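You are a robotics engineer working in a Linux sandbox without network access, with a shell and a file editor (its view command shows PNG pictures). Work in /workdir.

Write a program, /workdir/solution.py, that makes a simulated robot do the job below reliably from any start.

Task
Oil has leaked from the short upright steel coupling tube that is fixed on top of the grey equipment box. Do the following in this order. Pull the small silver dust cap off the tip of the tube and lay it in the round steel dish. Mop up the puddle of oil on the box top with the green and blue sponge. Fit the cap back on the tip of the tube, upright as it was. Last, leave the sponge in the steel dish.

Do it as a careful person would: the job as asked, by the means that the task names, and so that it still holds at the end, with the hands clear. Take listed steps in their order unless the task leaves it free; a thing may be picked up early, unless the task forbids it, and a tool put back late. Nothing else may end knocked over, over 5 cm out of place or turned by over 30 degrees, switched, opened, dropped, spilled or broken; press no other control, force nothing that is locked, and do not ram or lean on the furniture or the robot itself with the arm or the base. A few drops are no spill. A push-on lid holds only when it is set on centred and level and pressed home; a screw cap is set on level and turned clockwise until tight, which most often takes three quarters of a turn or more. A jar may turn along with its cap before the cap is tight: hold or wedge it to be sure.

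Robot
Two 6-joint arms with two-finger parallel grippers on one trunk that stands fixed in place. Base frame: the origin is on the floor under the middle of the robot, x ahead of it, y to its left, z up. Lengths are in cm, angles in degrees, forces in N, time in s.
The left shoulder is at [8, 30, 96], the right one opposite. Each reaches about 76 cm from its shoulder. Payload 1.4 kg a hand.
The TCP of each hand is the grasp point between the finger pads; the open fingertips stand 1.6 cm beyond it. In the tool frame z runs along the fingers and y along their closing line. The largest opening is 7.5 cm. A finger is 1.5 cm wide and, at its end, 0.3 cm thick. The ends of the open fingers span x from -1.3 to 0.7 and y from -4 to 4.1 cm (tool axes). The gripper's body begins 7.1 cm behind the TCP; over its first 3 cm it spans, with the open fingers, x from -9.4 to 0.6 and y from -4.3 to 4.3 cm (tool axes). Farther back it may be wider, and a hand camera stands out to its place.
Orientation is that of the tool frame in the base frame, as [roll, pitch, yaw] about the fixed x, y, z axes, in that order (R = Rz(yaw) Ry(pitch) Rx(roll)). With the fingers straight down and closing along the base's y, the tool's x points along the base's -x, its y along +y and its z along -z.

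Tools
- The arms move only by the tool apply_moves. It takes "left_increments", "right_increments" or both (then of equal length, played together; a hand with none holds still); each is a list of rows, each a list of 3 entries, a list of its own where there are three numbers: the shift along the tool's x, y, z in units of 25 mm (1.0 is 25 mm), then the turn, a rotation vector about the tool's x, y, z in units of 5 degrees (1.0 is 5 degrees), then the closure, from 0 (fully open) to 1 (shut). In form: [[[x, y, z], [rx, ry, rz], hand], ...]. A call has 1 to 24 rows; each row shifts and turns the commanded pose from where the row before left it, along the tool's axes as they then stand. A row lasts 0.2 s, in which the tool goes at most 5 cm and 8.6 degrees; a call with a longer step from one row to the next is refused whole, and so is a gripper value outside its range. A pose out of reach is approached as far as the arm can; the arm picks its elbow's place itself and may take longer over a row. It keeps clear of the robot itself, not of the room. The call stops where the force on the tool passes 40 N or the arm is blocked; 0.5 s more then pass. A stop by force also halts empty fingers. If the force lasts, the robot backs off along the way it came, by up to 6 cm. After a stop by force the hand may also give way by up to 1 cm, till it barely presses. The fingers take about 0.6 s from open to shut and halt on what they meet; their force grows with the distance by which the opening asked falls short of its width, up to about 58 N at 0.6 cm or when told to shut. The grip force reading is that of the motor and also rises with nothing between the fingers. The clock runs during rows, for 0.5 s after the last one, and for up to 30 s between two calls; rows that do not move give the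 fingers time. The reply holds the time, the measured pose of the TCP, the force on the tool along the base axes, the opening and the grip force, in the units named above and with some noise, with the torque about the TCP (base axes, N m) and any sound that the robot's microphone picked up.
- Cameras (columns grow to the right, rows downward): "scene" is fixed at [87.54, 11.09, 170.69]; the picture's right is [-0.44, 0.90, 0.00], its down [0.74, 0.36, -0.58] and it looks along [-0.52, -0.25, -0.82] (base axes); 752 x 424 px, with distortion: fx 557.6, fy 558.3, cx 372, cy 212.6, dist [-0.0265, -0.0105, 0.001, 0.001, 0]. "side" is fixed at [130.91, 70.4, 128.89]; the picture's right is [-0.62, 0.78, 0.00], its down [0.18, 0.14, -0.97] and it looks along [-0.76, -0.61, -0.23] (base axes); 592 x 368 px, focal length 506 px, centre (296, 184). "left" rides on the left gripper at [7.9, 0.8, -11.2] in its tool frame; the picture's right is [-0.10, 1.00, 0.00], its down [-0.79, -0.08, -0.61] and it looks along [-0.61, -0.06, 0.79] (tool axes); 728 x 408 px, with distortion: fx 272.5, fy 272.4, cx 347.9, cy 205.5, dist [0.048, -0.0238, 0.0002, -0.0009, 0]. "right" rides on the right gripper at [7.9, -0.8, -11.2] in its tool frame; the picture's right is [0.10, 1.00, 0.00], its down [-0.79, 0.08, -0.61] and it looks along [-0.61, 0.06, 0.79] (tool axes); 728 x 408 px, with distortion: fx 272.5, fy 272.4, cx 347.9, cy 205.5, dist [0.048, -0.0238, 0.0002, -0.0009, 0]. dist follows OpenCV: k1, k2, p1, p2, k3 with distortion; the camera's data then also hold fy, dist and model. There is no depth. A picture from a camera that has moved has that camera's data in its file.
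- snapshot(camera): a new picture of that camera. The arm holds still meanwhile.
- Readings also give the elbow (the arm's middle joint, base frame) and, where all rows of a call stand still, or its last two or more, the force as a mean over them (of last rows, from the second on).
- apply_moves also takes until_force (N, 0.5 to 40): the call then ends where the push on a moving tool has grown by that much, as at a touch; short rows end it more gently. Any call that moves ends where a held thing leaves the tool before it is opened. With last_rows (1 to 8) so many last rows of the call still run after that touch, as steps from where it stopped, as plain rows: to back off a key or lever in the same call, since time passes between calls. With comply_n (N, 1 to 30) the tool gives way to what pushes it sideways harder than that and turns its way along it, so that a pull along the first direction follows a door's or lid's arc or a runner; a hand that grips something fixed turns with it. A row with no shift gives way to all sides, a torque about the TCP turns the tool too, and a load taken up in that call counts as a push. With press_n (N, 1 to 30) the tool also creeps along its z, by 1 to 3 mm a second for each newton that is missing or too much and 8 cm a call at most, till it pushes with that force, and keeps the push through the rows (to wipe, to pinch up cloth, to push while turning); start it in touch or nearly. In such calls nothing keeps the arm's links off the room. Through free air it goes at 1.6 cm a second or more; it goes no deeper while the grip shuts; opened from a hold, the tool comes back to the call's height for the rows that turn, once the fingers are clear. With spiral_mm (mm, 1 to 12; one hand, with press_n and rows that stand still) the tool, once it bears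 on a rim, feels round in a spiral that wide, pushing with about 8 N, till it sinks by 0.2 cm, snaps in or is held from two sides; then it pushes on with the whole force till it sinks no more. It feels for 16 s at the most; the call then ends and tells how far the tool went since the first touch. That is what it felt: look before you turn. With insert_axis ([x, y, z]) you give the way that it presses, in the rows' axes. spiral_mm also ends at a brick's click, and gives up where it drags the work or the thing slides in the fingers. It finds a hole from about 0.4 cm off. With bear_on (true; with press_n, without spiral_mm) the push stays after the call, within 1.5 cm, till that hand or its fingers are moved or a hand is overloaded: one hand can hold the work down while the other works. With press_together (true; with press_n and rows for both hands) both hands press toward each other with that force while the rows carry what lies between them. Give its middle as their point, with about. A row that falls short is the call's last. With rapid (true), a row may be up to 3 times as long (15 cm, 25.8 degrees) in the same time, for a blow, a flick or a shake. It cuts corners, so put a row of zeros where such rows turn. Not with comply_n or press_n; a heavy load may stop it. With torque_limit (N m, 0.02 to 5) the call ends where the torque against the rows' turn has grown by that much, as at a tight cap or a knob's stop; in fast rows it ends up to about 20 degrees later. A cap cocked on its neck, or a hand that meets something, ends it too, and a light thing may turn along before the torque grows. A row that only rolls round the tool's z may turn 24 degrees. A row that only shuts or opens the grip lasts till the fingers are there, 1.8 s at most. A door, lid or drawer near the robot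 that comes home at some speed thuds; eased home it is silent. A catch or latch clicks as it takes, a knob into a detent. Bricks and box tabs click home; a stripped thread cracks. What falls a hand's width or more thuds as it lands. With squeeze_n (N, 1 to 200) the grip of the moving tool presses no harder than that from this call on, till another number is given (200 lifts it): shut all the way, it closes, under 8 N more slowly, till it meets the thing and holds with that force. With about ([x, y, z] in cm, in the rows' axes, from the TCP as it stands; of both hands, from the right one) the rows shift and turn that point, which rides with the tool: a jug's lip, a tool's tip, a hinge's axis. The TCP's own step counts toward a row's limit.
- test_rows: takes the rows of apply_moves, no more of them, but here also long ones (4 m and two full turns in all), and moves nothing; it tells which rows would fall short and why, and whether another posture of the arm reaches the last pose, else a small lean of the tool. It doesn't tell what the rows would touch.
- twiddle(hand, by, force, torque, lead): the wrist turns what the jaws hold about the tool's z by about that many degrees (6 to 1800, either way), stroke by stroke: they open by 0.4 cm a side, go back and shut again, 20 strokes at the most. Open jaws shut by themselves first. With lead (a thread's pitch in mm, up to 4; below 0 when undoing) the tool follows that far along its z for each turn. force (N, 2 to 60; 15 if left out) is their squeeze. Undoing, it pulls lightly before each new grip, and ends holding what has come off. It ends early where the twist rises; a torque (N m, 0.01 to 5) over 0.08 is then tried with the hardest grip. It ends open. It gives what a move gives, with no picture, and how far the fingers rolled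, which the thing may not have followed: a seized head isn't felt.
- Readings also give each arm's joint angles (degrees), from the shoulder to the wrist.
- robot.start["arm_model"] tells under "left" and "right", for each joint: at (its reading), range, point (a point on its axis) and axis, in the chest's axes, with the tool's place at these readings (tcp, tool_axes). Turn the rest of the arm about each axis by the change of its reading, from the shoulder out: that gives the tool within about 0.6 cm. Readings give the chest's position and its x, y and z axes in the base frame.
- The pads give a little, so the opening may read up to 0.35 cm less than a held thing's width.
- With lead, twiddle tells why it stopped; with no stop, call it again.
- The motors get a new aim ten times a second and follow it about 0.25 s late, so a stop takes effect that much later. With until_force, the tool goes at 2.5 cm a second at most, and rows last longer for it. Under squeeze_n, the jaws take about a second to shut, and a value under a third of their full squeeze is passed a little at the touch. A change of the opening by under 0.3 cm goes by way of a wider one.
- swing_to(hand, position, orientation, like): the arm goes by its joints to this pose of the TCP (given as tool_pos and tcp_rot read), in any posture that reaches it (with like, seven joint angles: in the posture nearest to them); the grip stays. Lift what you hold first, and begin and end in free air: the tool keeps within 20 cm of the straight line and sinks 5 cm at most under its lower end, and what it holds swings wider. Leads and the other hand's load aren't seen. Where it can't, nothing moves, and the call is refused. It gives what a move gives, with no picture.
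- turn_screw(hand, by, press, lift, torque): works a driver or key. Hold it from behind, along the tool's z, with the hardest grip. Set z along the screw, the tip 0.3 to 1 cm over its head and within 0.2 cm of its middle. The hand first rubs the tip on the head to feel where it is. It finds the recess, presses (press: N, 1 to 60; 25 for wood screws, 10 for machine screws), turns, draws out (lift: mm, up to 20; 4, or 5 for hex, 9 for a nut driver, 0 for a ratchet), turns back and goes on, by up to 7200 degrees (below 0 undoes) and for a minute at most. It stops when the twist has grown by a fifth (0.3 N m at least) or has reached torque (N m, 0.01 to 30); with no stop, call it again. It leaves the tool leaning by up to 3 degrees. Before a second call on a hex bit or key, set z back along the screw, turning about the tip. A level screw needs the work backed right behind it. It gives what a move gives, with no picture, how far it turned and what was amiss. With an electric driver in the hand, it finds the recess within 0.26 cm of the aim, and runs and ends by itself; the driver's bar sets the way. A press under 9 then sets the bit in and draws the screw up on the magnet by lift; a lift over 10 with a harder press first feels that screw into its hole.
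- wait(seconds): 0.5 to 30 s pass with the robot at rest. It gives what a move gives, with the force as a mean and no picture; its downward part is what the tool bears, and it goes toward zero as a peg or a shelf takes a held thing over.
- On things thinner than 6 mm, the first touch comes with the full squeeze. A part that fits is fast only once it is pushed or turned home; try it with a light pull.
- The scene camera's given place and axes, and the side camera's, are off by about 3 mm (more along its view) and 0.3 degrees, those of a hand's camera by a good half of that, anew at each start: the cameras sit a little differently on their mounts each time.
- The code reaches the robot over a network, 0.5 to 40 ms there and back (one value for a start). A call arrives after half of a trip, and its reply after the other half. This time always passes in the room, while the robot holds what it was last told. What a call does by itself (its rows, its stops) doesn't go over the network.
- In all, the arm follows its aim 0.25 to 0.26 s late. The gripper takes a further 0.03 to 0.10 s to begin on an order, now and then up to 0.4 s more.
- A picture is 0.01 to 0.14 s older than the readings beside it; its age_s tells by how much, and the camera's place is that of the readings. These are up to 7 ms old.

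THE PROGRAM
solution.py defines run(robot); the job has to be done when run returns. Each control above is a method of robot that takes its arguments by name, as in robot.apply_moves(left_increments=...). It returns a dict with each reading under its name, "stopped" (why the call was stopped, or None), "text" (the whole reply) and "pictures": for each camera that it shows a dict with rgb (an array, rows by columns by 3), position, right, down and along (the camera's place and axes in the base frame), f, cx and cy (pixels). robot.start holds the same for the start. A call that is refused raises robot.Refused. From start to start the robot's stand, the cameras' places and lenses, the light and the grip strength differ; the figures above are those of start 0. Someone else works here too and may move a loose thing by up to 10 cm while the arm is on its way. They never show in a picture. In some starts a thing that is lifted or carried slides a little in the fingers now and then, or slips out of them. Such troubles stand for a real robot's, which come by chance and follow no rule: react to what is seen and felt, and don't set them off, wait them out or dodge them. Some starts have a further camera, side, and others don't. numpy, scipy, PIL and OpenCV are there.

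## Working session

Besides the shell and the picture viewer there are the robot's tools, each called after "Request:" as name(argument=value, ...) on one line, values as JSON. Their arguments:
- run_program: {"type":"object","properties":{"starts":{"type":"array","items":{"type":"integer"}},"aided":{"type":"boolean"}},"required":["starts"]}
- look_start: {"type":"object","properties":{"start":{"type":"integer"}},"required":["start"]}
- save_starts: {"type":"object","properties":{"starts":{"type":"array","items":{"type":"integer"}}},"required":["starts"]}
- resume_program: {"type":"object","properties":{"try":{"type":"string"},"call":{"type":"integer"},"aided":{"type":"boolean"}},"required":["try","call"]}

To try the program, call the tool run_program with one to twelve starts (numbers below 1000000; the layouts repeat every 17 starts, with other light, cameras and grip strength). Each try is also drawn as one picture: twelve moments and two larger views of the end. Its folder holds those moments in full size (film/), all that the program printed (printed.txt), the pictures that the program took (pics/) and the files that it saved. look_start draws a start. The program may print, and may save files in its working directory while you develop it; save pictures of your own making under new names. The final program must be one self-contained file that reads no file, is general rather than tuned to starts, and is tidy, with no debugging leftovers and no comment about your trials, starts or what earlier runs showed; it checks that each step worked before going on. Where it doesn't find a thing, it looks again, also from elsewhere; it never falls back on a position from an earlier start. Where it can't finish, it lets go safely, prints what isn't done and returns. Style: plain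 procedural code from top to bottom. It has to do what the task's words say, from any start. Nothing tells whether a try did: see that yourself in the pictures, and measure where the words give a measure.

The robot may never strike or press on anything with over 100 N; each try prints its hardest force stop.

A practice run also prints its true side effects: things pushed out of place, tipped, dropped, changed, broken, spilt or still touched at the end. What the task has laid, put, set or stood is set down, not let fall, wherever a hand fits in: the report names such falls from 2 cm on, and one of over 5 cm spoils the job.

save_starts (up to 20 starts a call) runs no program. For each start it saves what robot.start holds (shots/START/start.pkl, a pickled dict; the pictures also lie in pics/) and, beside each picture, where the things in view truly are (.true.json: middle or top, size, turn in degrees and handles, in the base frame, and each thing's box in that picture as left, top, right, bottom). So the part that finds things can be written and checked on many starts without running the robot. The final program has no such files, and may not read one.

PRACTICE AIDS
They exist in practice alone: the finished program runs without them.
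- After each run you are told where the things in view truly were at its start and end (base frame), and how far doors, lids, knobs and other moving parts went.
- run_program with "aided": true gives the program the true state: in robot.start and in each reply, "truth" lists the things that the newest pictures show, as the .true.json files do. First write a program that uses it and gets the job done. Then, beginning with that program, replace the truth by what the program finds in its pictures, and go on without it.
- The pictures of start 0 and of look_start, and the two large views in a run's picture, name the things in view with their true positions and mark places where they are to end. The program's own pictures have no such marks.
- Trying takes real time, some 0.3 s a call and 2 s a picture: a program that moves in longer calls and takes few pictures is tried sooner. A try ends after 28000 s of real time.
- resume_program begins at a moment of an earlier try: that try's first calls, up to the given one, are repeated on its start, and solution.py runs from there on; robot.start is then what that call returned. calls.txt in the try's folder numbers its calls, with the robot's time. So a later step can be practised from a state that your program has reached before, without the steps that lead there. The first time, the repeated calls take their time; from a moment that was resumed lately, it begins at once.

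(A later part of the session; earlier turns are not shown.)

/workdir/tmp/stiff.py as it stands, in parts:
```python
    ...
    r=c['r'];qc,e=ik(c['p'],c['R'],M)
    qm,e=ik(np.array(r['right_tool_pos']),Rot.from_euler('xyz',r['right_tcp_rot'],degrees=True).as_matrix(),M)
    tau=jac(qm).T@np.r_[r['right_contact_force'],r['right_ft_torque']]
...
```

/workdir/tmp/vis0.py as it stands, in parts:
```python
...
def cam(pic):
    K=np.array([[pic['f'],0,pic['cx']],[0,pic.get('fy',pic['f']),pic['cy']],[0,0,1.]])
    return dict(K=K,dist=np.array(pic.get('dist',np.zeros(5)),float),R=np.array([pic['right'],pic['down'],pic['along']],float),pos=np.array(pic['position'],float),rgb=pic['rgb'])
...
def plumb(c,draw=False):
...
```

View /workdir/tmp/m.png

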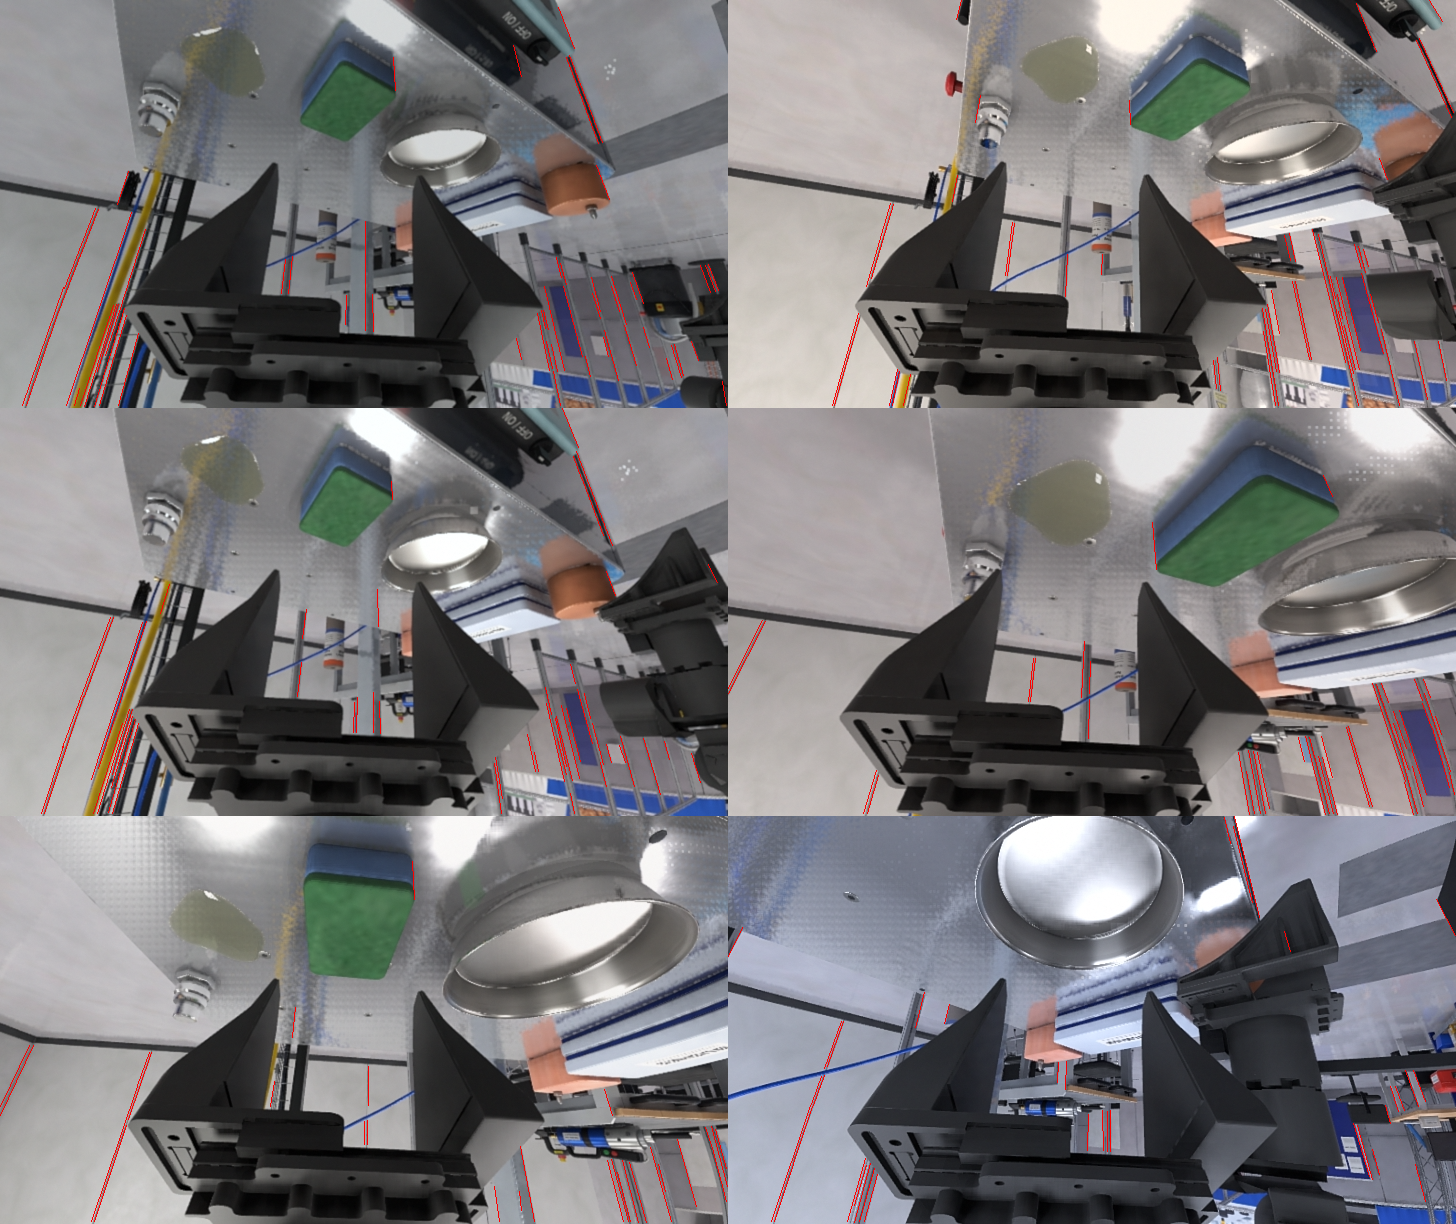

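```bash
cd /workdir; cat > tmp/vis1.py <<'E'
from vis0 import *
from scipy.optimize import minimize
UP=np.array([0,0,1.])
def view(e):
    c=cam(e['pic'])
    if e['cam']=='right':
        v=plumb(c)[0]; Q=Rot.align_vectors([UP],[v])[0].as_matrix(); t=np.array(e['r']['right_tool_pos'])
        c['R']=c['R']@Q.T; c['pos']=t+Q@(c['pos']-t); c['tcp']=t
    return c
def project(c,P):
    q=(P-c['pos'])@c['R'].T
    z=np.maximum(q[...,2],.1); x,y=q[...,0]/z,q[...,1]/z
    k1,k2,p1,p2,k3=c['dist']; r2=np.minimum(x*x+y*y,3); s=1+r2*(k1+r2*(k2+r2*k3))
    return np.stack([(x*s+2*p1*x*y+p2*(r2+2*x*x))*c['K'][0,0]+c['K'][0,2],(y*s+p1*(r2+2*y*y)+2*p2*x*y)*c['K'][1,1]+c['K'][1,2]],-1)
def field(c,sig,soft=6.):
    key=('f',sig,soft)
    if key not in c:
        im=cv2.GaussianBlur(c['rgb'].astype('f4'),(0,0),sig)
        gx=cv2.Scharr(im,-1,1,0)/32;gy=cv2.Scharr(im,-1,0,1)/32
        a,b,d=(gx*gx).mean(2),(gx*gy).mean(2),(gy*gy).mean(2)
        m=np.sqrt(a+d)+1e-6; s=soft/max(sig,1)
        w=1/(m*(m+s))
        c[key]=np.dstack([(a-d)*w,2*b*w])
    return c[key]
def bil(F,uv):
    h,w=F.shape[:2]; x=np.clip(uv[...,0],0,w-1.001);y=np.clip(uv[...,1],0,h-1.001)
    i=x.astype(int);j=y.astype(int);a=(x-i)[...,None];b=(y-j)[...,None]
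    ok=(x==uv[...,0])&(y==uv[...,1])
    return ((F[j,i]*(1-a)+F[j,i+1]*a)*(1-b)+(F[j+1,i]*(1-a)+F[j+1,i+1]*a)*b)*ok[...,None]
def ring(r,z,a0,a1,n):
    a=np.radians(np.linspace(a0,a1,n)); return np.c_[r*np.cos(a),r*np.sin(a),np.full(n,z),-np.sin(a),np.cos(a),np.zeros(n)]
def sides(r,z0,z1,n):
    return np.array([[r*.08,s*r,z,0,0,1] for s in(-1,1) for z in np.linspace(z0,z1,n)])
def place(c,model,P):
    P=np.atleast_2d(P); d=c['pos'][:2]-P[:,:2]; d/=np.linalg.norm(d,axis=1,keepdims=True)
    B=np.zeros((len(P),3,3)); B[:,0,:2]=d; B[:,1,0]=-d[:,1];B[:,1,1]=d[:,0];B[:,2,2]=1
    X=P[:,None]+model[:,:3]@B; uv=project(c,X); t=project(c,X+.05*model[:,3:6]@B)-uv
    return uv,t
def resp(c,model,P,sig):
    uv,t=place(c,model,P); F=bil(field(c,sig),uv); n2=(t*t).sum(-1)+1e-12
    return (F[...,0]*(t[...,1]**2-t[...,0]**2)-F[...,1]*2*t[...,0]*t[...,1])/n2
def score(c,model,P,sig): return resp(c,model,P,sig).mean(-1)
def raygrid(c,p,lat,dep,ls,ds):
    a=p-c['pos'];a/=np.linalg.norm(a);u=np.cross(a,UP);u/=np.linalg.norm(u);v=np.cross(a,u)
    l=np.arange(-lat,lat+1e-6,ls);d=np.arange(-dep,dep+1e-6,ds)
    A,B,D=[x.ravel()[:,None] for x in np.meshgrid(l,l,d)]
    return p+A*u+B*v+D*a
def fit(c,model,p,lat=1.5,dep=1.5):
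    G=raygrid(c,p,lat,dep,.07,.5); s=np.concatenate([score(c,model,G[i:i+2000],1.0) for i in range(0,len(G),2000)]); p=G[s.argmax()]
    for lat,dep,ls,ds in((.08,.6,.02,.1),(.02,.15,.005,.025)):
        G=raygrid(c,p,lat,dep,ls,ds); s=score(c,model,G,.7); p=G[s.argmax()]
    return p,s.max()
def draw(c,model,p,z=5,half=(45,65),tag=''):
    uv=place(c,model,p)[0][0]; m=uv.mean(0).round().astype(int)
    im=cv2.copyMakeBorder(c['rgb'],300,300,300,300,0)[m[1]+300-half[1]:m[1]+300+half[1],m[0]+300-half[0]:m[0]+300+half[0]]
    im=cv2.resize(im,None,fx=z,fy=z,interpolation=cv2.INTER_CUBIC)
    for q in (uv-m+half+.5)*z-.5: cv2.circle(im,tuple(q.round().astype(int)),1,(255,0,0),-1)
    cv2.putText(im,tag,(3,15),0,.5,(255,255,0),1)
    return im
def sheet(ims,nc,fn='/workdir/tmp/m.png'):
    ims=list(ims)
    while len(ims)%nc: ims.append(ims[0]*0)
    cv2.imwrite(fn,np.vstack([np.hstack(ims[k:k+nc]) for k in range(0,len(ims),nc)])[:,:,::-1])
def tr(e,n): return np.array([o for o in e['truth'] if o['name']==n][0]['centre'])
E
cat > tmp/prof.py <<'E'
import sys; sys.path.insert(0,'tmp')
from vis1 import *
model=np.vstack([ring(1.12,5.1,-180,170,36),ring(1.12,3.4,-70,70,12),sides(1.12,3.6,5,8),sides(1.6,1.8,3.1,6)])
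V=[]
for s in (1,5,6,10,13,16):
    L=pickle.load(open(f'runs/006_start{s}/log.pkl','rb'))
    for i in (4,5,6):
        c=view(L[i]); t=tr(L[i],'coupling dust cap')-[0,0,4.3]
        p,sc=fit(c,model,t); print(s,L[i]['tag'],p-t,round(sc,2)); V.append((c,p))
rs=np.arange(.6,2.4,.02);zs=np.arange(-.3,5.6,.02)
Ms=[]
for a0,a1 in((-75,75),(105,255)):
  Mp=np.zeros((len(zs),len(rs)))
  for c,p in V:
    for j,r in enumerate(rs):
        Mp[:,j]+=score(c,ring(r,0,a0,a1,24),p+zs[:,None]*UP,.7)/len(V)
  Ms.append(cv2.applyColorMap(cv2.resize((np.clip(Mp[::-1]/.7,0,1)*255).astype('u1'),None,fx=3,fy=3),cv2.COLORMAP_JET)[:,:,::-1])
  mx=cv2.dilate(Mp,np.ones((5,25)))
  for i,j in zip(*np.where((Mp==mx)&(Mp>.2))): print(a0,round(rs[j],2),round(zs[i],2),round(Mp[i,j],2))
sheet([draw(c,model,p,3) for c,p in V],6,'tmp/m1.png'); sheet(Ms,2)
E
python3 tmp/prof.py
```

```text
1 cap1 [ 1.77  0.14 -1.42] 0.53
1 cap2 [ 1.59  0.23 -1.1 ] 0.48
1 cap3 [-0.08 -0.09 -0.06] 0.4
5 cap1 [ 1.65 -0.05 -1.58] 0.49
5 cap2 [ 1.25 -0.06 -1.23] 0.45
5 cap3 [ 0.04 -0.27 -0.6 ] 0.41
6 cap1 [ 1.7  -0.01 -1.5 ] 0.57
6 cap2 [ 1.71  0.09 -1.29] 0.5
6 cap3 [ 1.36  0.06 -0.82] 0.36
10 cap1 [ 2.   -0.27 -1.24] 0.47
10 cap2 [ 1.27 -0.1  -0.58] 0.48
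10 cap3 [ 1.3  -0.11 -0.42] 0.43
13 cap1 [ 1.73  0.51 -1.21] 0.55
13 cap2 [ 1.35  0.35 -0.8 ] 0.51
13 cap3 [ 0.65  0.24 -0.19] 0.44
16 cap1 [ 1.16  0.12 -1.08] 0.5
16 cap2 [ 0.86  0.34 -0.78] 0.46
16 cap3 [ 0.96  0.57 -0.83] 0.45
-75 1.9 -0.12 0.38
-75 1.6 0.26 0.47
-75 1.82 0.54 0.47
-75 1.9 0.7 0.46
-75 0.6 0.8 0.34
-75 1.68 1.18 0.63
-75 1.78 1.32 0.64
-75 0.6 1.38 0.26
-75 1.18 1.38 0.32
-75 1.66 1.86 0.34
-75 1.74 1.96 0.35
-75 1.16 2.08 0.39
-75 1.58 2.5 0.44
-75 1.74 2.68 0.44
-75 2.34 2.68 0.21
-75 0.6 2.96 0.4
-75 1.6 3.3 0.59
-75 1.2 3.46 0.6
-75 1.08 5.08 0.52
105 1.18 0.42 0.23
105 0.6 1.1 0.31
105 1.12 5.08 0.45
```

View /workdir/tmp/m1.png

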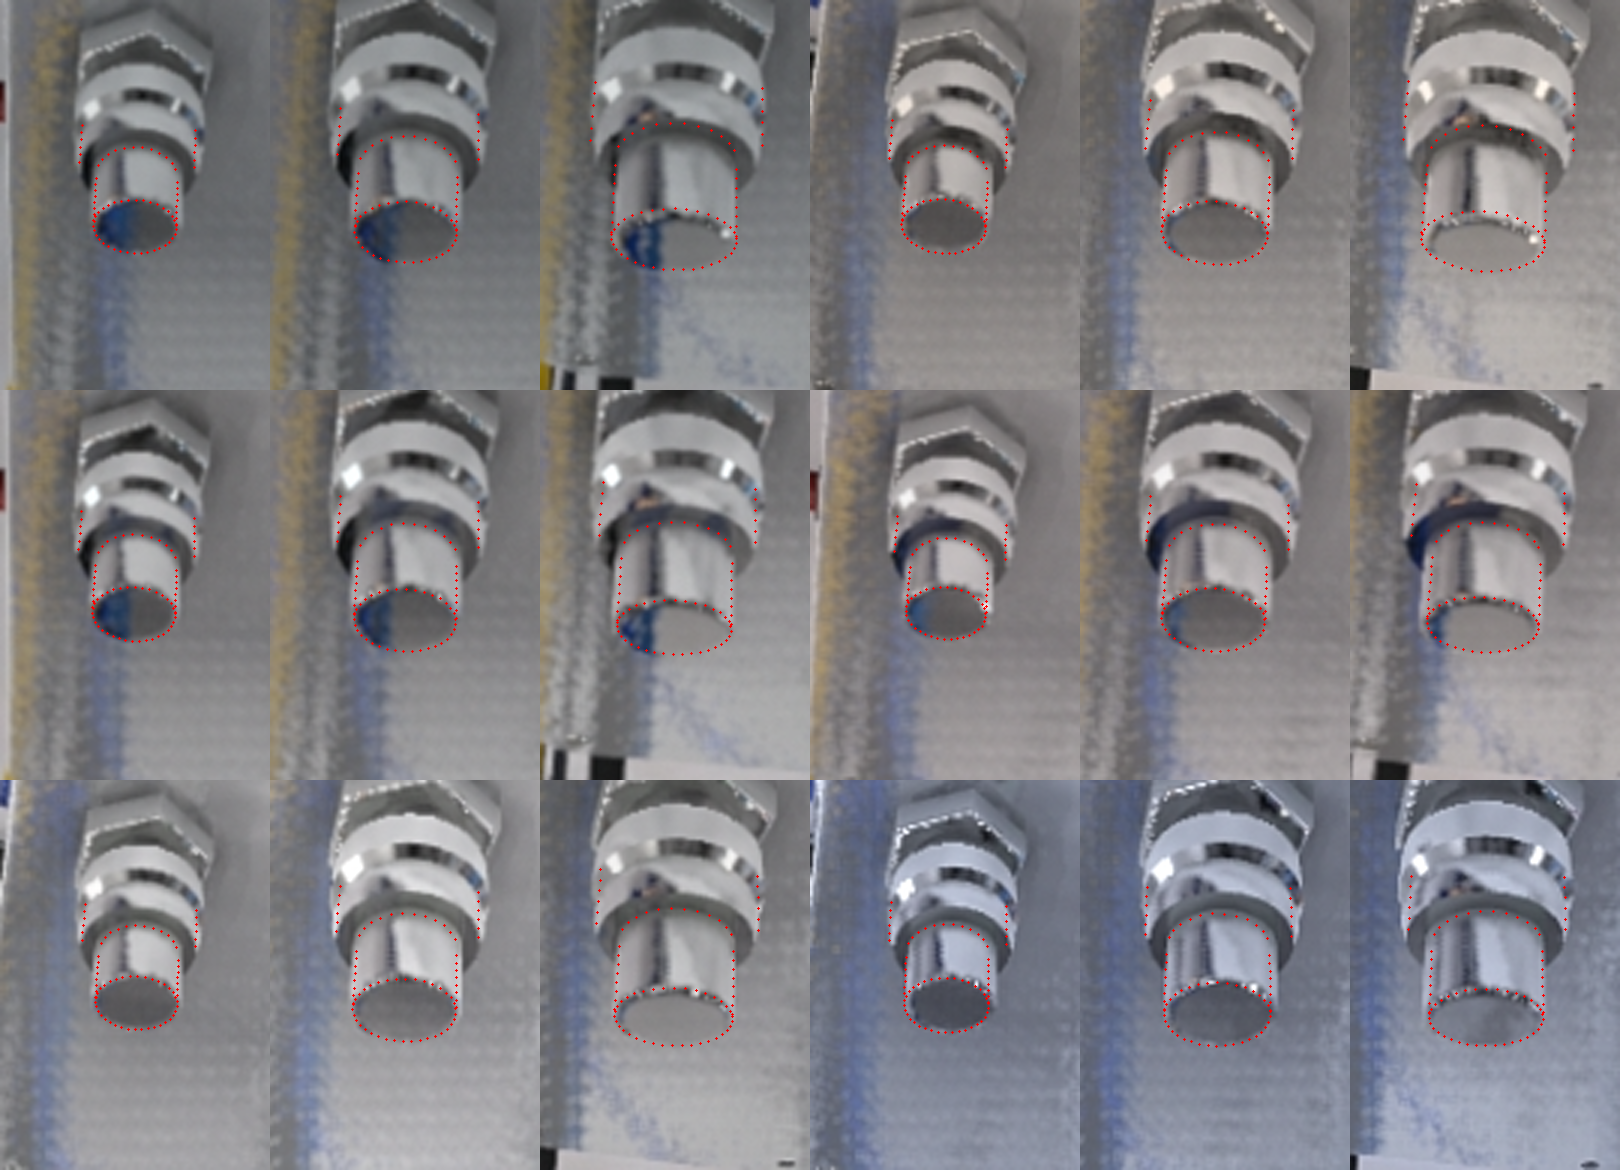

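```bash
cd /workdir; cat > tmp/prof2.py <<'E'
import sys; sys.path.insert(0,'tmp')
from vis1 import *
def mk(x):
    return [ring(x[0],x[1],-180,170,36),ring(x[2],x[3],-70,70,12),ring(x[4],x[5],-130,130,36),ring(x[6],x[7],-70,70,16),ring(x[8],x[9],-70,70,16),ring(x[10],x[11],-70,70,20),sides(x[12],3.7,4.8,8),sides(x[13],1.8,2.3,4),sides(x[14],2.7,3.2,4)]
x=np.array([1.03,5.1,1.12,3.5,1.48,3.4,1.55,2.7,1.55,2.3,1.58,1.5,1.12,1.6,1.55])
V=[]
for s in (1,5,6,10,13,16):
    L=pickle.load(open(f'runs/006_start{s}/log.pkl','rb'))
    for i in (4,5,6):
        c=view(L[i]); t=tr(L[i],'coupling dust cap')-[0,0,4.3]
        V.append([c,t,t,s])
for it in range(4):
    m=np.vstack(mk(x))
    for v in V: v[1],sc=fit(v[0],m,v[2] if it==0 else v[1],1.2 if it==0 else .2,0 if it==0 else .5)
    dep=[]
    for v in V:
        a=v[2]-v[0]['pos'];a/=np.linalg.norm(a); dep.append((v[1]-v[2])@a)
    print('depth',np.array(dep))
    for v in V:
        a=v[1]-v[0]['pos'];a/=np.linalg.norm(a); v[1]=v[1]-a*np.mean(dep)
    for k in range(9):
        best=[]
        if k<6:
            for dr in np.arange(-.1,.101,.01):
                y=x.copy(); y[2*k]+=dr; dz=np.arange(-.25,.251,.01)
                s=np.mean([score(v[0],mk(y)[k],v[1]+dz[:,None]*UP,.7) for v in V],0); best.append((s.max(),y[2*k],x[2*k+1]+dz[s.argmax()]))
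            b=max(best); x[2*k:2*k+2]=b[1:]
        else:
            for dr in np.arange(-.1,.101,.01):
                y=x.copy(); y[k+6]+=dr
                best.append((np.mean([score(v[0],mk(y)[k],v[1],.7) for v in V]),y[k+6]))
            b=max(best); x[k+6]=b[1]
        print(np.array(b),end=' ')
    print()
m=np.vstack(mk(x))
for v in V:
    p,sc=fit(v[0],m,v[2]); v[1]=p; print(v[3],p-v[2],round(sc,2))
sheet([draw(v[0],m,v[1],4) for v in V[::2]][:8],4)
E
python3 tmp/prof2.py
```

```text
depth [ 0.32  0.15  0.38  0.65  0.57  0.7   0.45  0.43  0.6  -0.57 -0.4  -0.2   0.33  0.   -0.12  0.03  0.07  0.15]
[0.49 1.   5.03] [0.65 1.12 3.56] [0.54 1.45 3.39] [0.55 1.47 2.68] [0.42 1.45 2.55] [0.79 1.58 1.53] [0.67 1.12] [0.44 1.7 ] [0.65 1.6 ] 
depth [ 0.    0.    0.25  0.48  0.58  0.65  0.2   0.3   0.45 -0.59 -0.65 -0.39 -0.05 -0.1   0.03 -0.15 -0.02  0.03]
[0.49 0.99 5.01] [0.66 1.12 3.54] [0.54 1.45 3.38] [0.56 1.47 2.66] [0.56 1.47 2.66] [0.79 1.57 1.5 ] [0.67 1.12] [0.45 1.7 ] [0.66 1.6 ] 
depth [-0.13 -0.03  0.2   0.45  0.62  0.57  0.17  0.27  0.52 -0.68 -0.7  -0.45 -0.2  -0.18 -0.03 -0.23 -0.1  -0.05]
[0.49 0.99 5.01] [0.66 1.12 3.54] [0.54 1.45 3.39] [0.56 1.47 2.66] [0.56 1.47 2.66] [0.79 1.57 1.5 ] [0.68 1.12] [0.45 1.7 ] [0.67 1.6 ] 
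depth [-0.1  -0.03  0.2   0.45  0.6   0.55  0.17  0.3   0.55 -0.65 -0.7  -0.45 -0.2  -0.18 -0.03 -0.23 -0.1  -0.05]
[0.49 0.99 5.01] [0.66 1.12 3.54] [0.54 1.45 3.39] [0.56 1.47 2.66] [0.56 1.47 2.66] [0.79 1.57 1.51] [0.68 1.12] [0.45 1.7 ] [0.67 1.6 ] 
1 [-0.04 -0.07  0.09] 0.61
1 [0.03 0.01 0.1 ] 0.59
1 [ 0.19 -0.04 -0.1 ] 0.52
5 [ 0.2  -0.29 -0.46] 0.62
5 [ 0.35 -0.23 -0.56] 0.59
5 [ 0.29 -0.23 -0.57] 0.52
6 [ 0.11 -0.17 -0.16] 0.63
6 [ 0.25 -0.08 -0.15] 0.62
6 [ 0.46 -0.09 -0.29] 0.54
10 [-0.23 -0.5   0.64] 0.6
10 [-0.3  -0.28  0.67] 0.62
10 [-0.12 -0.32  0.48] 0.58
13 [-0.03  0.1   0.29] 0.64
13 [0.02 0.05 0.26] 0.63
13 [0.1  0.11 0.16] 0.52
16 [-0.26 -0.08  0.09] 0.61
16 [-0.17  0.14  0.01] 0.58
16 [-0.2   0.21 -0.04] 0.55
```

View /workdir/tmp/m.png

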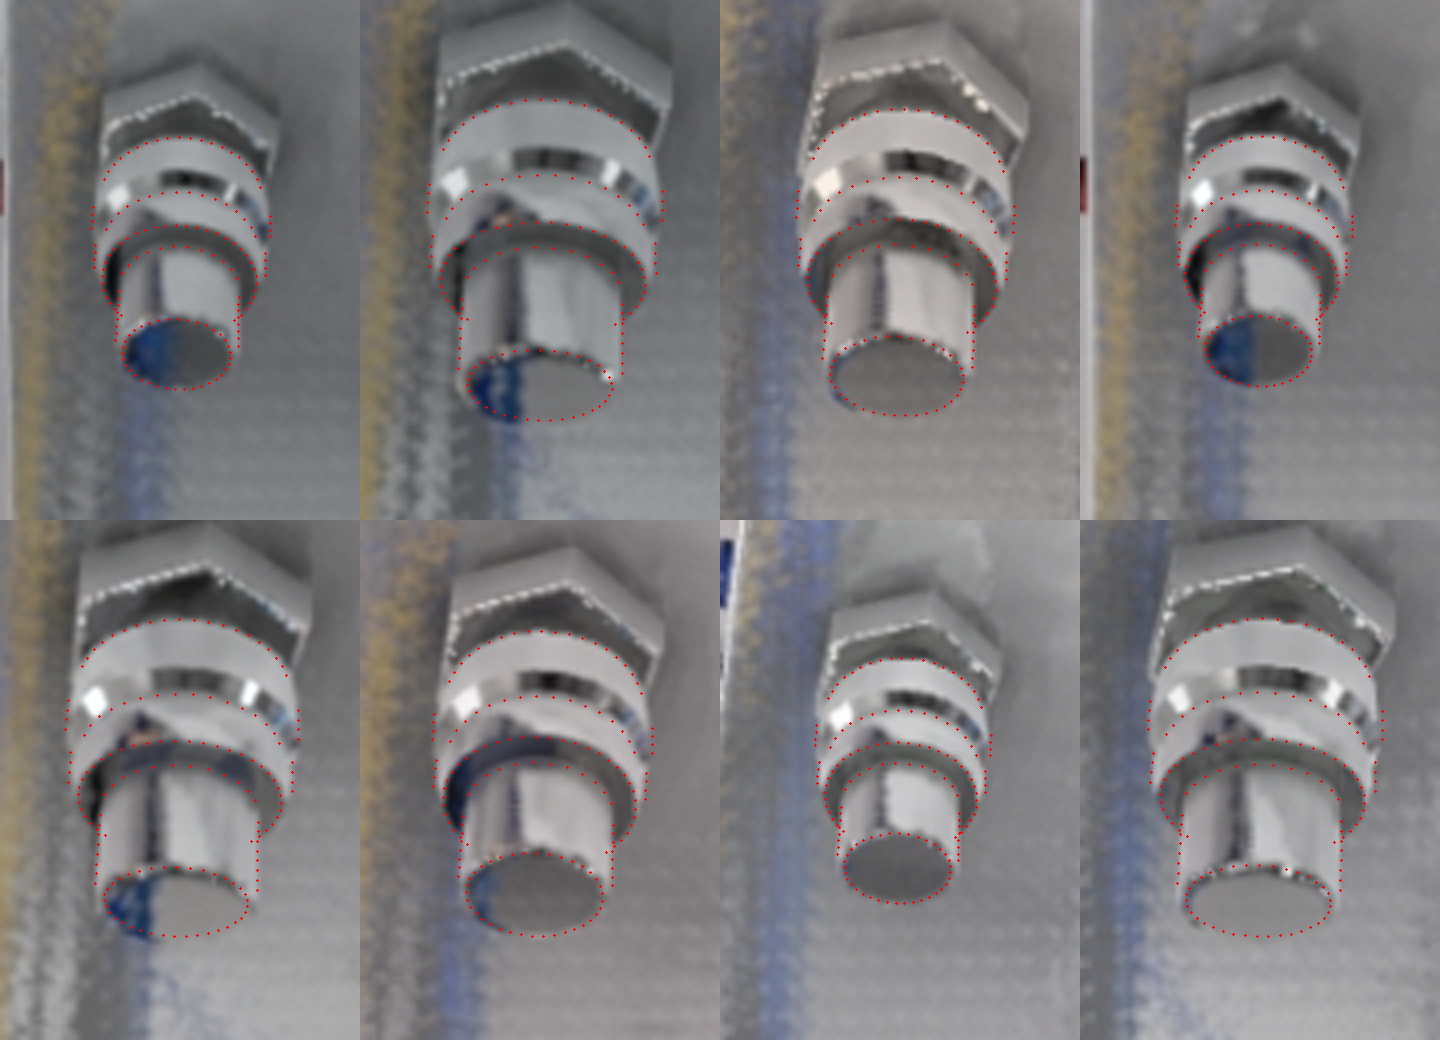

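```bash
cd /workdir; cat > tmp/prof3.py <<'E'
import sys; sys.path.insert(0,'tmp')
from vis1 import *
def mk(x):
    return [ring(x[0],x[1],-180,175,72),ring(x[2],x[3],85,275,36),ring(x[4],x[5],-180,175,72)]
x=np.array([7.3,4.2,6.0,1.4,7.1,4.2])
V=[]
for s in (1,5,6,10,13,16):
    L=pickle.load(open(f'runs/006_start{s}/log.pkl','rb'))
    for i in (1,0,9,10):
        c=view(L[i]); t=tr(L[i],'steel parts dish')-[0,0,2.1]
        V.append([c,t,t,s,i])
m=ring(7.3,4.2,-180,175,72)
for v in V:
    G=raygrid(v[0],v[2],2 if v[4]!=1 else 1,1.0 if v[4]!=1 else 0,.1,.2); s=np.concatenate([score(v[0],m,G[i:i+4000],1.2) for i in range(0,len(G),4000)]); v[1],sc=fit(v[0],m,G[s.argmax()],.07,0)
    print(v[3],v[4],v[1]-v[2],round(sc,2))
rs=np.arange(5,8,.025);zs=np.arange(-.3,5,.025)
for a0,a1 in((-180,175),(100,260),(-60,60)):
  Mp=np.zeros((len(zs),len(rs)))
  W=[v for v in V if v[4]>1]
  for c,p,*_ in W:
    for j,r in enumerate(rs):
        Mp[:,j]+=score(c,ring(r,0,a0,a1,36),p+zs[:,None]*UP,.7)/len(W)
  mx=cv2.dilate(Mp,np.ones((9,9)))
  for i,j in zip(*np.where((Mp==mx)&(Mp>.25))): print(a0,round(rs[j],2),round(zs[i],2),round(Mp[i,j],2))
sheet([draw(v[0],m,v[1],2,(170,110)) for v in [V[2],V[7],V[8],V[13]]],2)
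E
python3 tmp/prof3.py
```

```text
1 1 [ 0.26 -0.57  0.17] 0.58
1 0 [-0.32 -0.18  0.17] 0.5
1 9 [ 0.59  0.59 -0.7 ] 0.57
1 10 [0.2  0.35 0.19] 0.59
5 1 [-0.6  -0.42 -0.41] 0.61
5 0 [ 0.56 -1.09 -0.37] 0.5
5 9 [ 0.62 -0.36 -0.42] 0.5
5 10 [ 0.53 -0.62 -0.17] 0.6
6 1 [ 0.19  0.34 -0.68] 0.59
6 0 [ 1.09  0.65 -1.36] 0.47
6 9 [ 0.41  0.18 -0.17] 0.61
6 10 [ 0.48  0.26 -0.07] 0.59
10 1 [-0.59 -0.05 -0.75] 0.59
10 0 [ 1.53  0.74 -0.71] 0.5
10 9 [ 0.33  0.7  -0.27] 0.61
10 10 [-0.26  0.6   0.55] 0.55
13 1 [ 0.26 -0.31 -0.75] 0.56
13 0 [ 0.6   1.38 -0.93] 0.52
13 9 [-0.07  0.51  0.39] 0.62
13 10 [ 0.26  0.86 -0.34] 0.61
16 1 [ 0.48  0.23 -0.32] 0.63
16 0 [-0.4  -0.59  0.28] 0.51
16 9 [-0.01 -0.17  0.24] 0.57
16 10 [ 0.13 -0.09  0.34] 0.63
-180 6.08 -0.17 0.35
-180 5.38 0.4 0.32
-180 6.25 0.83 0.37
-180 6.43 1.05 0.36
-180 6.48 1.3 0.36
-180 6.1 1.58 0.41
-180 6.25 1.88 0.31
-180 7.08 3.85 0.39
-180 7.3 4.2 0.58
100 6.13 -0.3 0.55
100 7.2 -0.02 0.39
100 6.83 0.28 0.39
100 6.03 1.0 0.38
100 6.33 1.2 0.41
100 5.38 1.5 0.36
100 5.55 1.7 0.35
100 5.93 1.73 0.45
100 5.0 2.15 0.31
100 6.95 3.95 0.38
100 7.15 4.33 0.56
100 6.38 4.78 0.48
100 6.08 4.98 0.46
-60 6.53 1.6 0.27
-60 6.3 1.95 0.36
-60 6.7 3.2 0.46
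-60 6.8 3.38 0.46
-60 7.0 3.73 0.46
-60 7.33 4.25 0.57
-60 7.6 4.75 0.48
```

View /workdir/tmp/m.png

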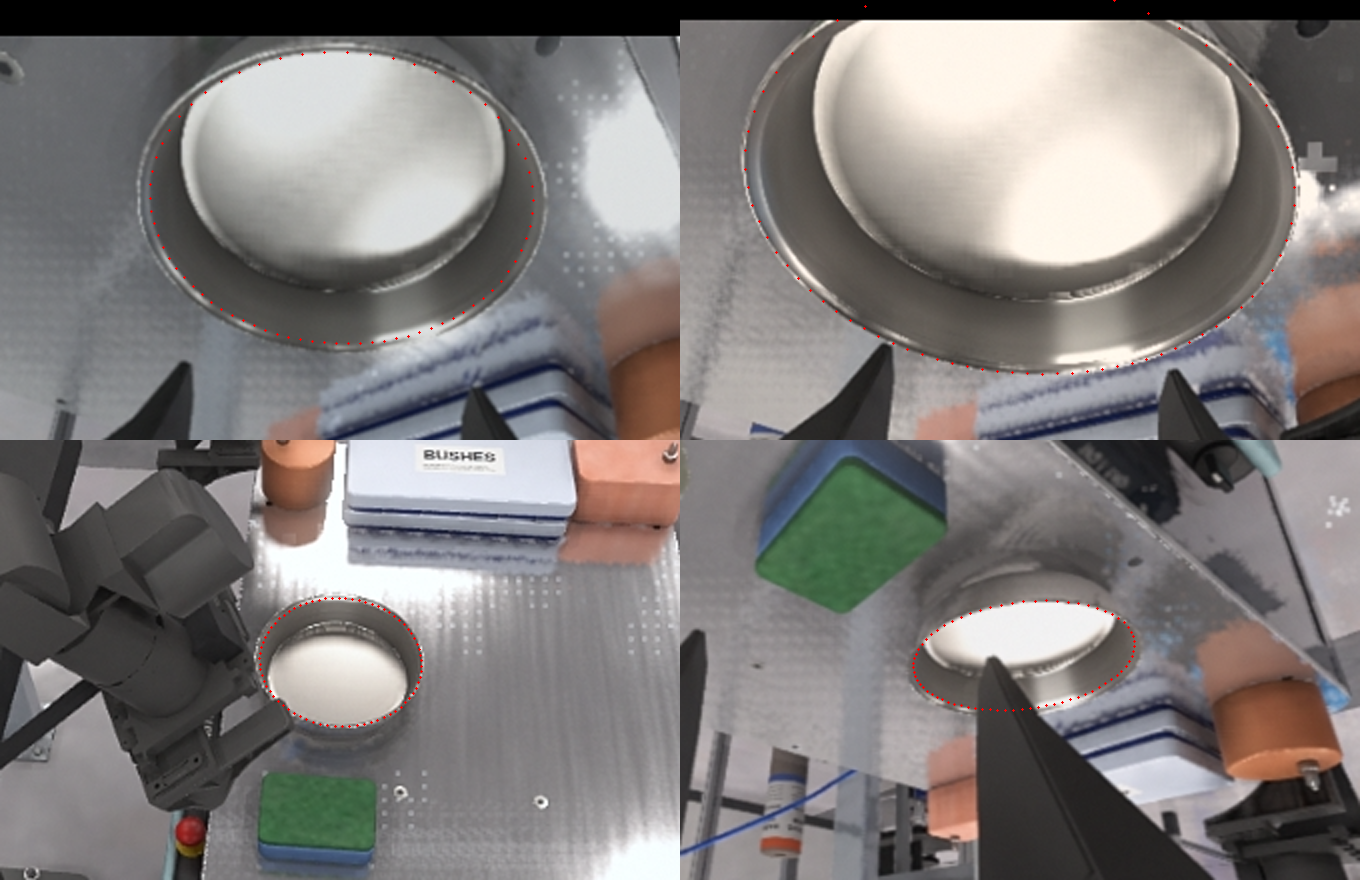

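```bash
cd /workdir; cat > tmp/prof4.py <<'E'
import sys; sys.path.insert(0,'tmp')
from vis1 import *
def mk(x):
    return [ring(x[0],x[1],-180,175,72),ring(x[2],x[3],-180,175,72),ring(x[4],x[5],95,265,36)]
x=np.array([7.5,4.1,7.1,4.1,6.1,1.65])
V=[]
for s in (1,5,6,10,13,16):
    L=pickle.load(open(f'runs/006_start{s}/log.pkl','rb'))
    for i in (9,10):
        c=view(L[i]); t=tr(L[i],'steel parts dish')-[0,0,2.1]
        V.append([c,t,t,s,i])
for it in range(3):
    m=np.vstack(mk(x))
    for v in V:
        G=raygrid(v[0],v[1],1.2 if it==0 else .1,1.0,.1,.1); s=np.concatenate([score(v[0],m,G[i:i+4000],1.0) for i in range(0,len(G),4000)]); v[1],sc=fit(v[0],m,G[s.argmax()],.07,0)
        if it==2: print(v[3],v[4],v[1]-v[2],round(sc,2))
    for k in range(3):
        best=[]
        for dr in np.arange(-.15,.151,.025):
            y=x.copy(); y[2*k]+=dr; dz=np.arange(-.15,.151,.025)
            s=np.mean([score(v[0],mk(y)[k],v[1]+dz[:,None]*UP,.7) for v in V],0); best.append((s.max(),y[2*k],x[2*k+1]+dz[s.argmax()]))
        b=max(best); x[2*k:2*k+2]=b[1:]; print(np.array(b),end=' ')
    print()
# finger tips: silhouette in normalised coordinates across starts
ims=[]
for s in range(17):
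    S=pickle.load(open(f'shots/{s}/start.pkl','rb')); p=S['pictures']['right']; c=cam(p)
    t=np.array(S['right_tool_pos']);R=Rot.from_euler('xyz',S['right_tcp_rot'],degrees=True).as_matrix()
    print(s,p['f'],p['cx'],p['cy'],p['dist'][:2],p['rgb'].shape,(c['pos']-t)@R,c['R'][2]@R,S['right_finger_gap'])
    Y,X=np.meshgrid(np.arange(-6,6,.03),np.arange(3,-3,-.03))
    P=np.stack([X,Y,np.full_like(X,1.6)],-1)@R.T+t
    uv=project(c,P).astype('f4'); im=cv2.remap(p['rgb'],uv[...,0],uv[...,1],cv2.INTER_CUBIC)
    for y in(-3.75,3.75): cv2.line(im,(int((y+6)/.03),0),(int((y+6)/.03),200),(255,0,0),1)
    cv2.line(im,(0,100),(400,100),(255,0,0),1); ims.append(im)
sheet(ims[:16],4)
E
python3 tmp/prof4.py
```

```text
[0.49 7.47 4.15] [0.49 7.1  4.07] [0.46 6.17 1.62] 
[0.53 7.4  4.3 ] [0.54 7.1  4.05] [0.54 6.15 1.7 ] 
1 9 [ 0.25  0.23 -0.07] 0.53
1 10 [0.3  0.29 0.07] 0.56
5 9 [ 0.66 -0.51 -0.53] 0.51
5 10 [ 0.67 -0.5  -0.45] 0.52
6 9 [ 0.51  0.13 -0.37] 0.55
6 10 [ 0.53  0.16 -0.19] 0.56
10 9 [0.01 0.35 0.35] 0.56
10 10 [-0.07  0.45  0.43] 0.54
13 9 [0.01 0.63 0.05] 0.59
13 10 [0.06 0.58 0.12] 0.6
16 9 [ 0.14 -0.   -0.09] 0.56
16 10 [0.23 0.04 0.08] 0.55
[0.58 7.4  4.33] [0.55 7.1  4.02] [0.54 6.2  1.62] 
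0 272.5 347.9 205.5 [ 0.05 -0.02] (408, 728, 3) [  7.82  -0.78 -11.24] [-0.61  0.06  0.79] 7.52
1 272.5 347.9 205.5 [ 0.05 -0.02] (408, 728, 3) [  7.88  -0.75 -11.21] [-0.61  0.06  0.79] 7.5
2 272.5 347.9 205.5 [ 0.05 -0.02] (408, 728, 3) [  7.85  -0.85 -11.21] [-0.61  0.06  0.79] 7.49
3 272.5 347.9 205.5 [ 0.05 -0.02] (408, 728, 3) [  7.83  -0.81 -11.24] [-0.61  0.06  0.79] 7.51
4 272.5 347.9 205.5 [ 0.05 -0.02] (408, 728, 3) [  7.82  -0.74 -11.22] [-0.61  0.06  0.79] 7.51
5 272.5 347.9 205.5 [ 0.05 -0.02] (408, 728, 3) [  7.85  -0.85 -11.23] [-0.61  0.06  0.79] 7.5
6 272.5 347.9 205.5 [ 0.05 -0.02] (408, 728, 3) [  7.81  -0.77 -11.22] [-0.61  0.06  0.79] 7.52
7 272.5 347.9 205.5 [ 0.05 -0.02] (408, 728, 3) [  7.9   -0.74 -11.22] [-0.61  0.06  0.79] 7.51
8 272.5 347.9 205.5 [ 0.05 -0.02] (408, 728, 3) [  7.94  -0.75 -11.24] [-0.61  0.06  0.79] 7.48
9 272.5 347.9 205.5 [ 0.05 -0.02] (408, 728, 3) [  7.9   -0.72 -11.23] [-0.61  0.06  0.79] 7.5
10 272.5 347.9 205.5 [ 0.05 -0.02] (408, 728, 3) [  7.9   -0.87 -11.25] [-0.61  0.06  0.79] 7.51
11 272.5 347.9 205.5 [ 0.05 -0.02] (408, 728, 3) [  7.82  -0.78 -11.24] [-0.61  0.06  0.79] 7.51
12 272.5 347.9 205.5 [ 0.05 -0.02] (408, 728, 3) [  7.8   -0.86 -11.22] [-0.61  0.06  0.79] 7.52
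13 272.5 347.9 205.5 [ 0.05 -0.02] (408, 728, 3) [  7.88  -0.75 -11.24] [-0.61  0.06  0.79] 7.52
14 272.5 347.9 205.5 [ 0.05 -0.02] (408, 728, 3) [  7.84  -0.84 -11.23] [-0.61  0.06  0.79] 7.49
15 272.5 347.9 205.5 [ 0.05 -0.02] (408, 728, 3) [  7.86  -0.82 -11.23] [-0.61  0.06  0.79] 7.52
16 272.5 347.9 205.5 [ 0.05 -0.02] (408, 728, 3) [  7.91  -0.72 -11.24] [-0.61  0.06  0.79] 7.51
```

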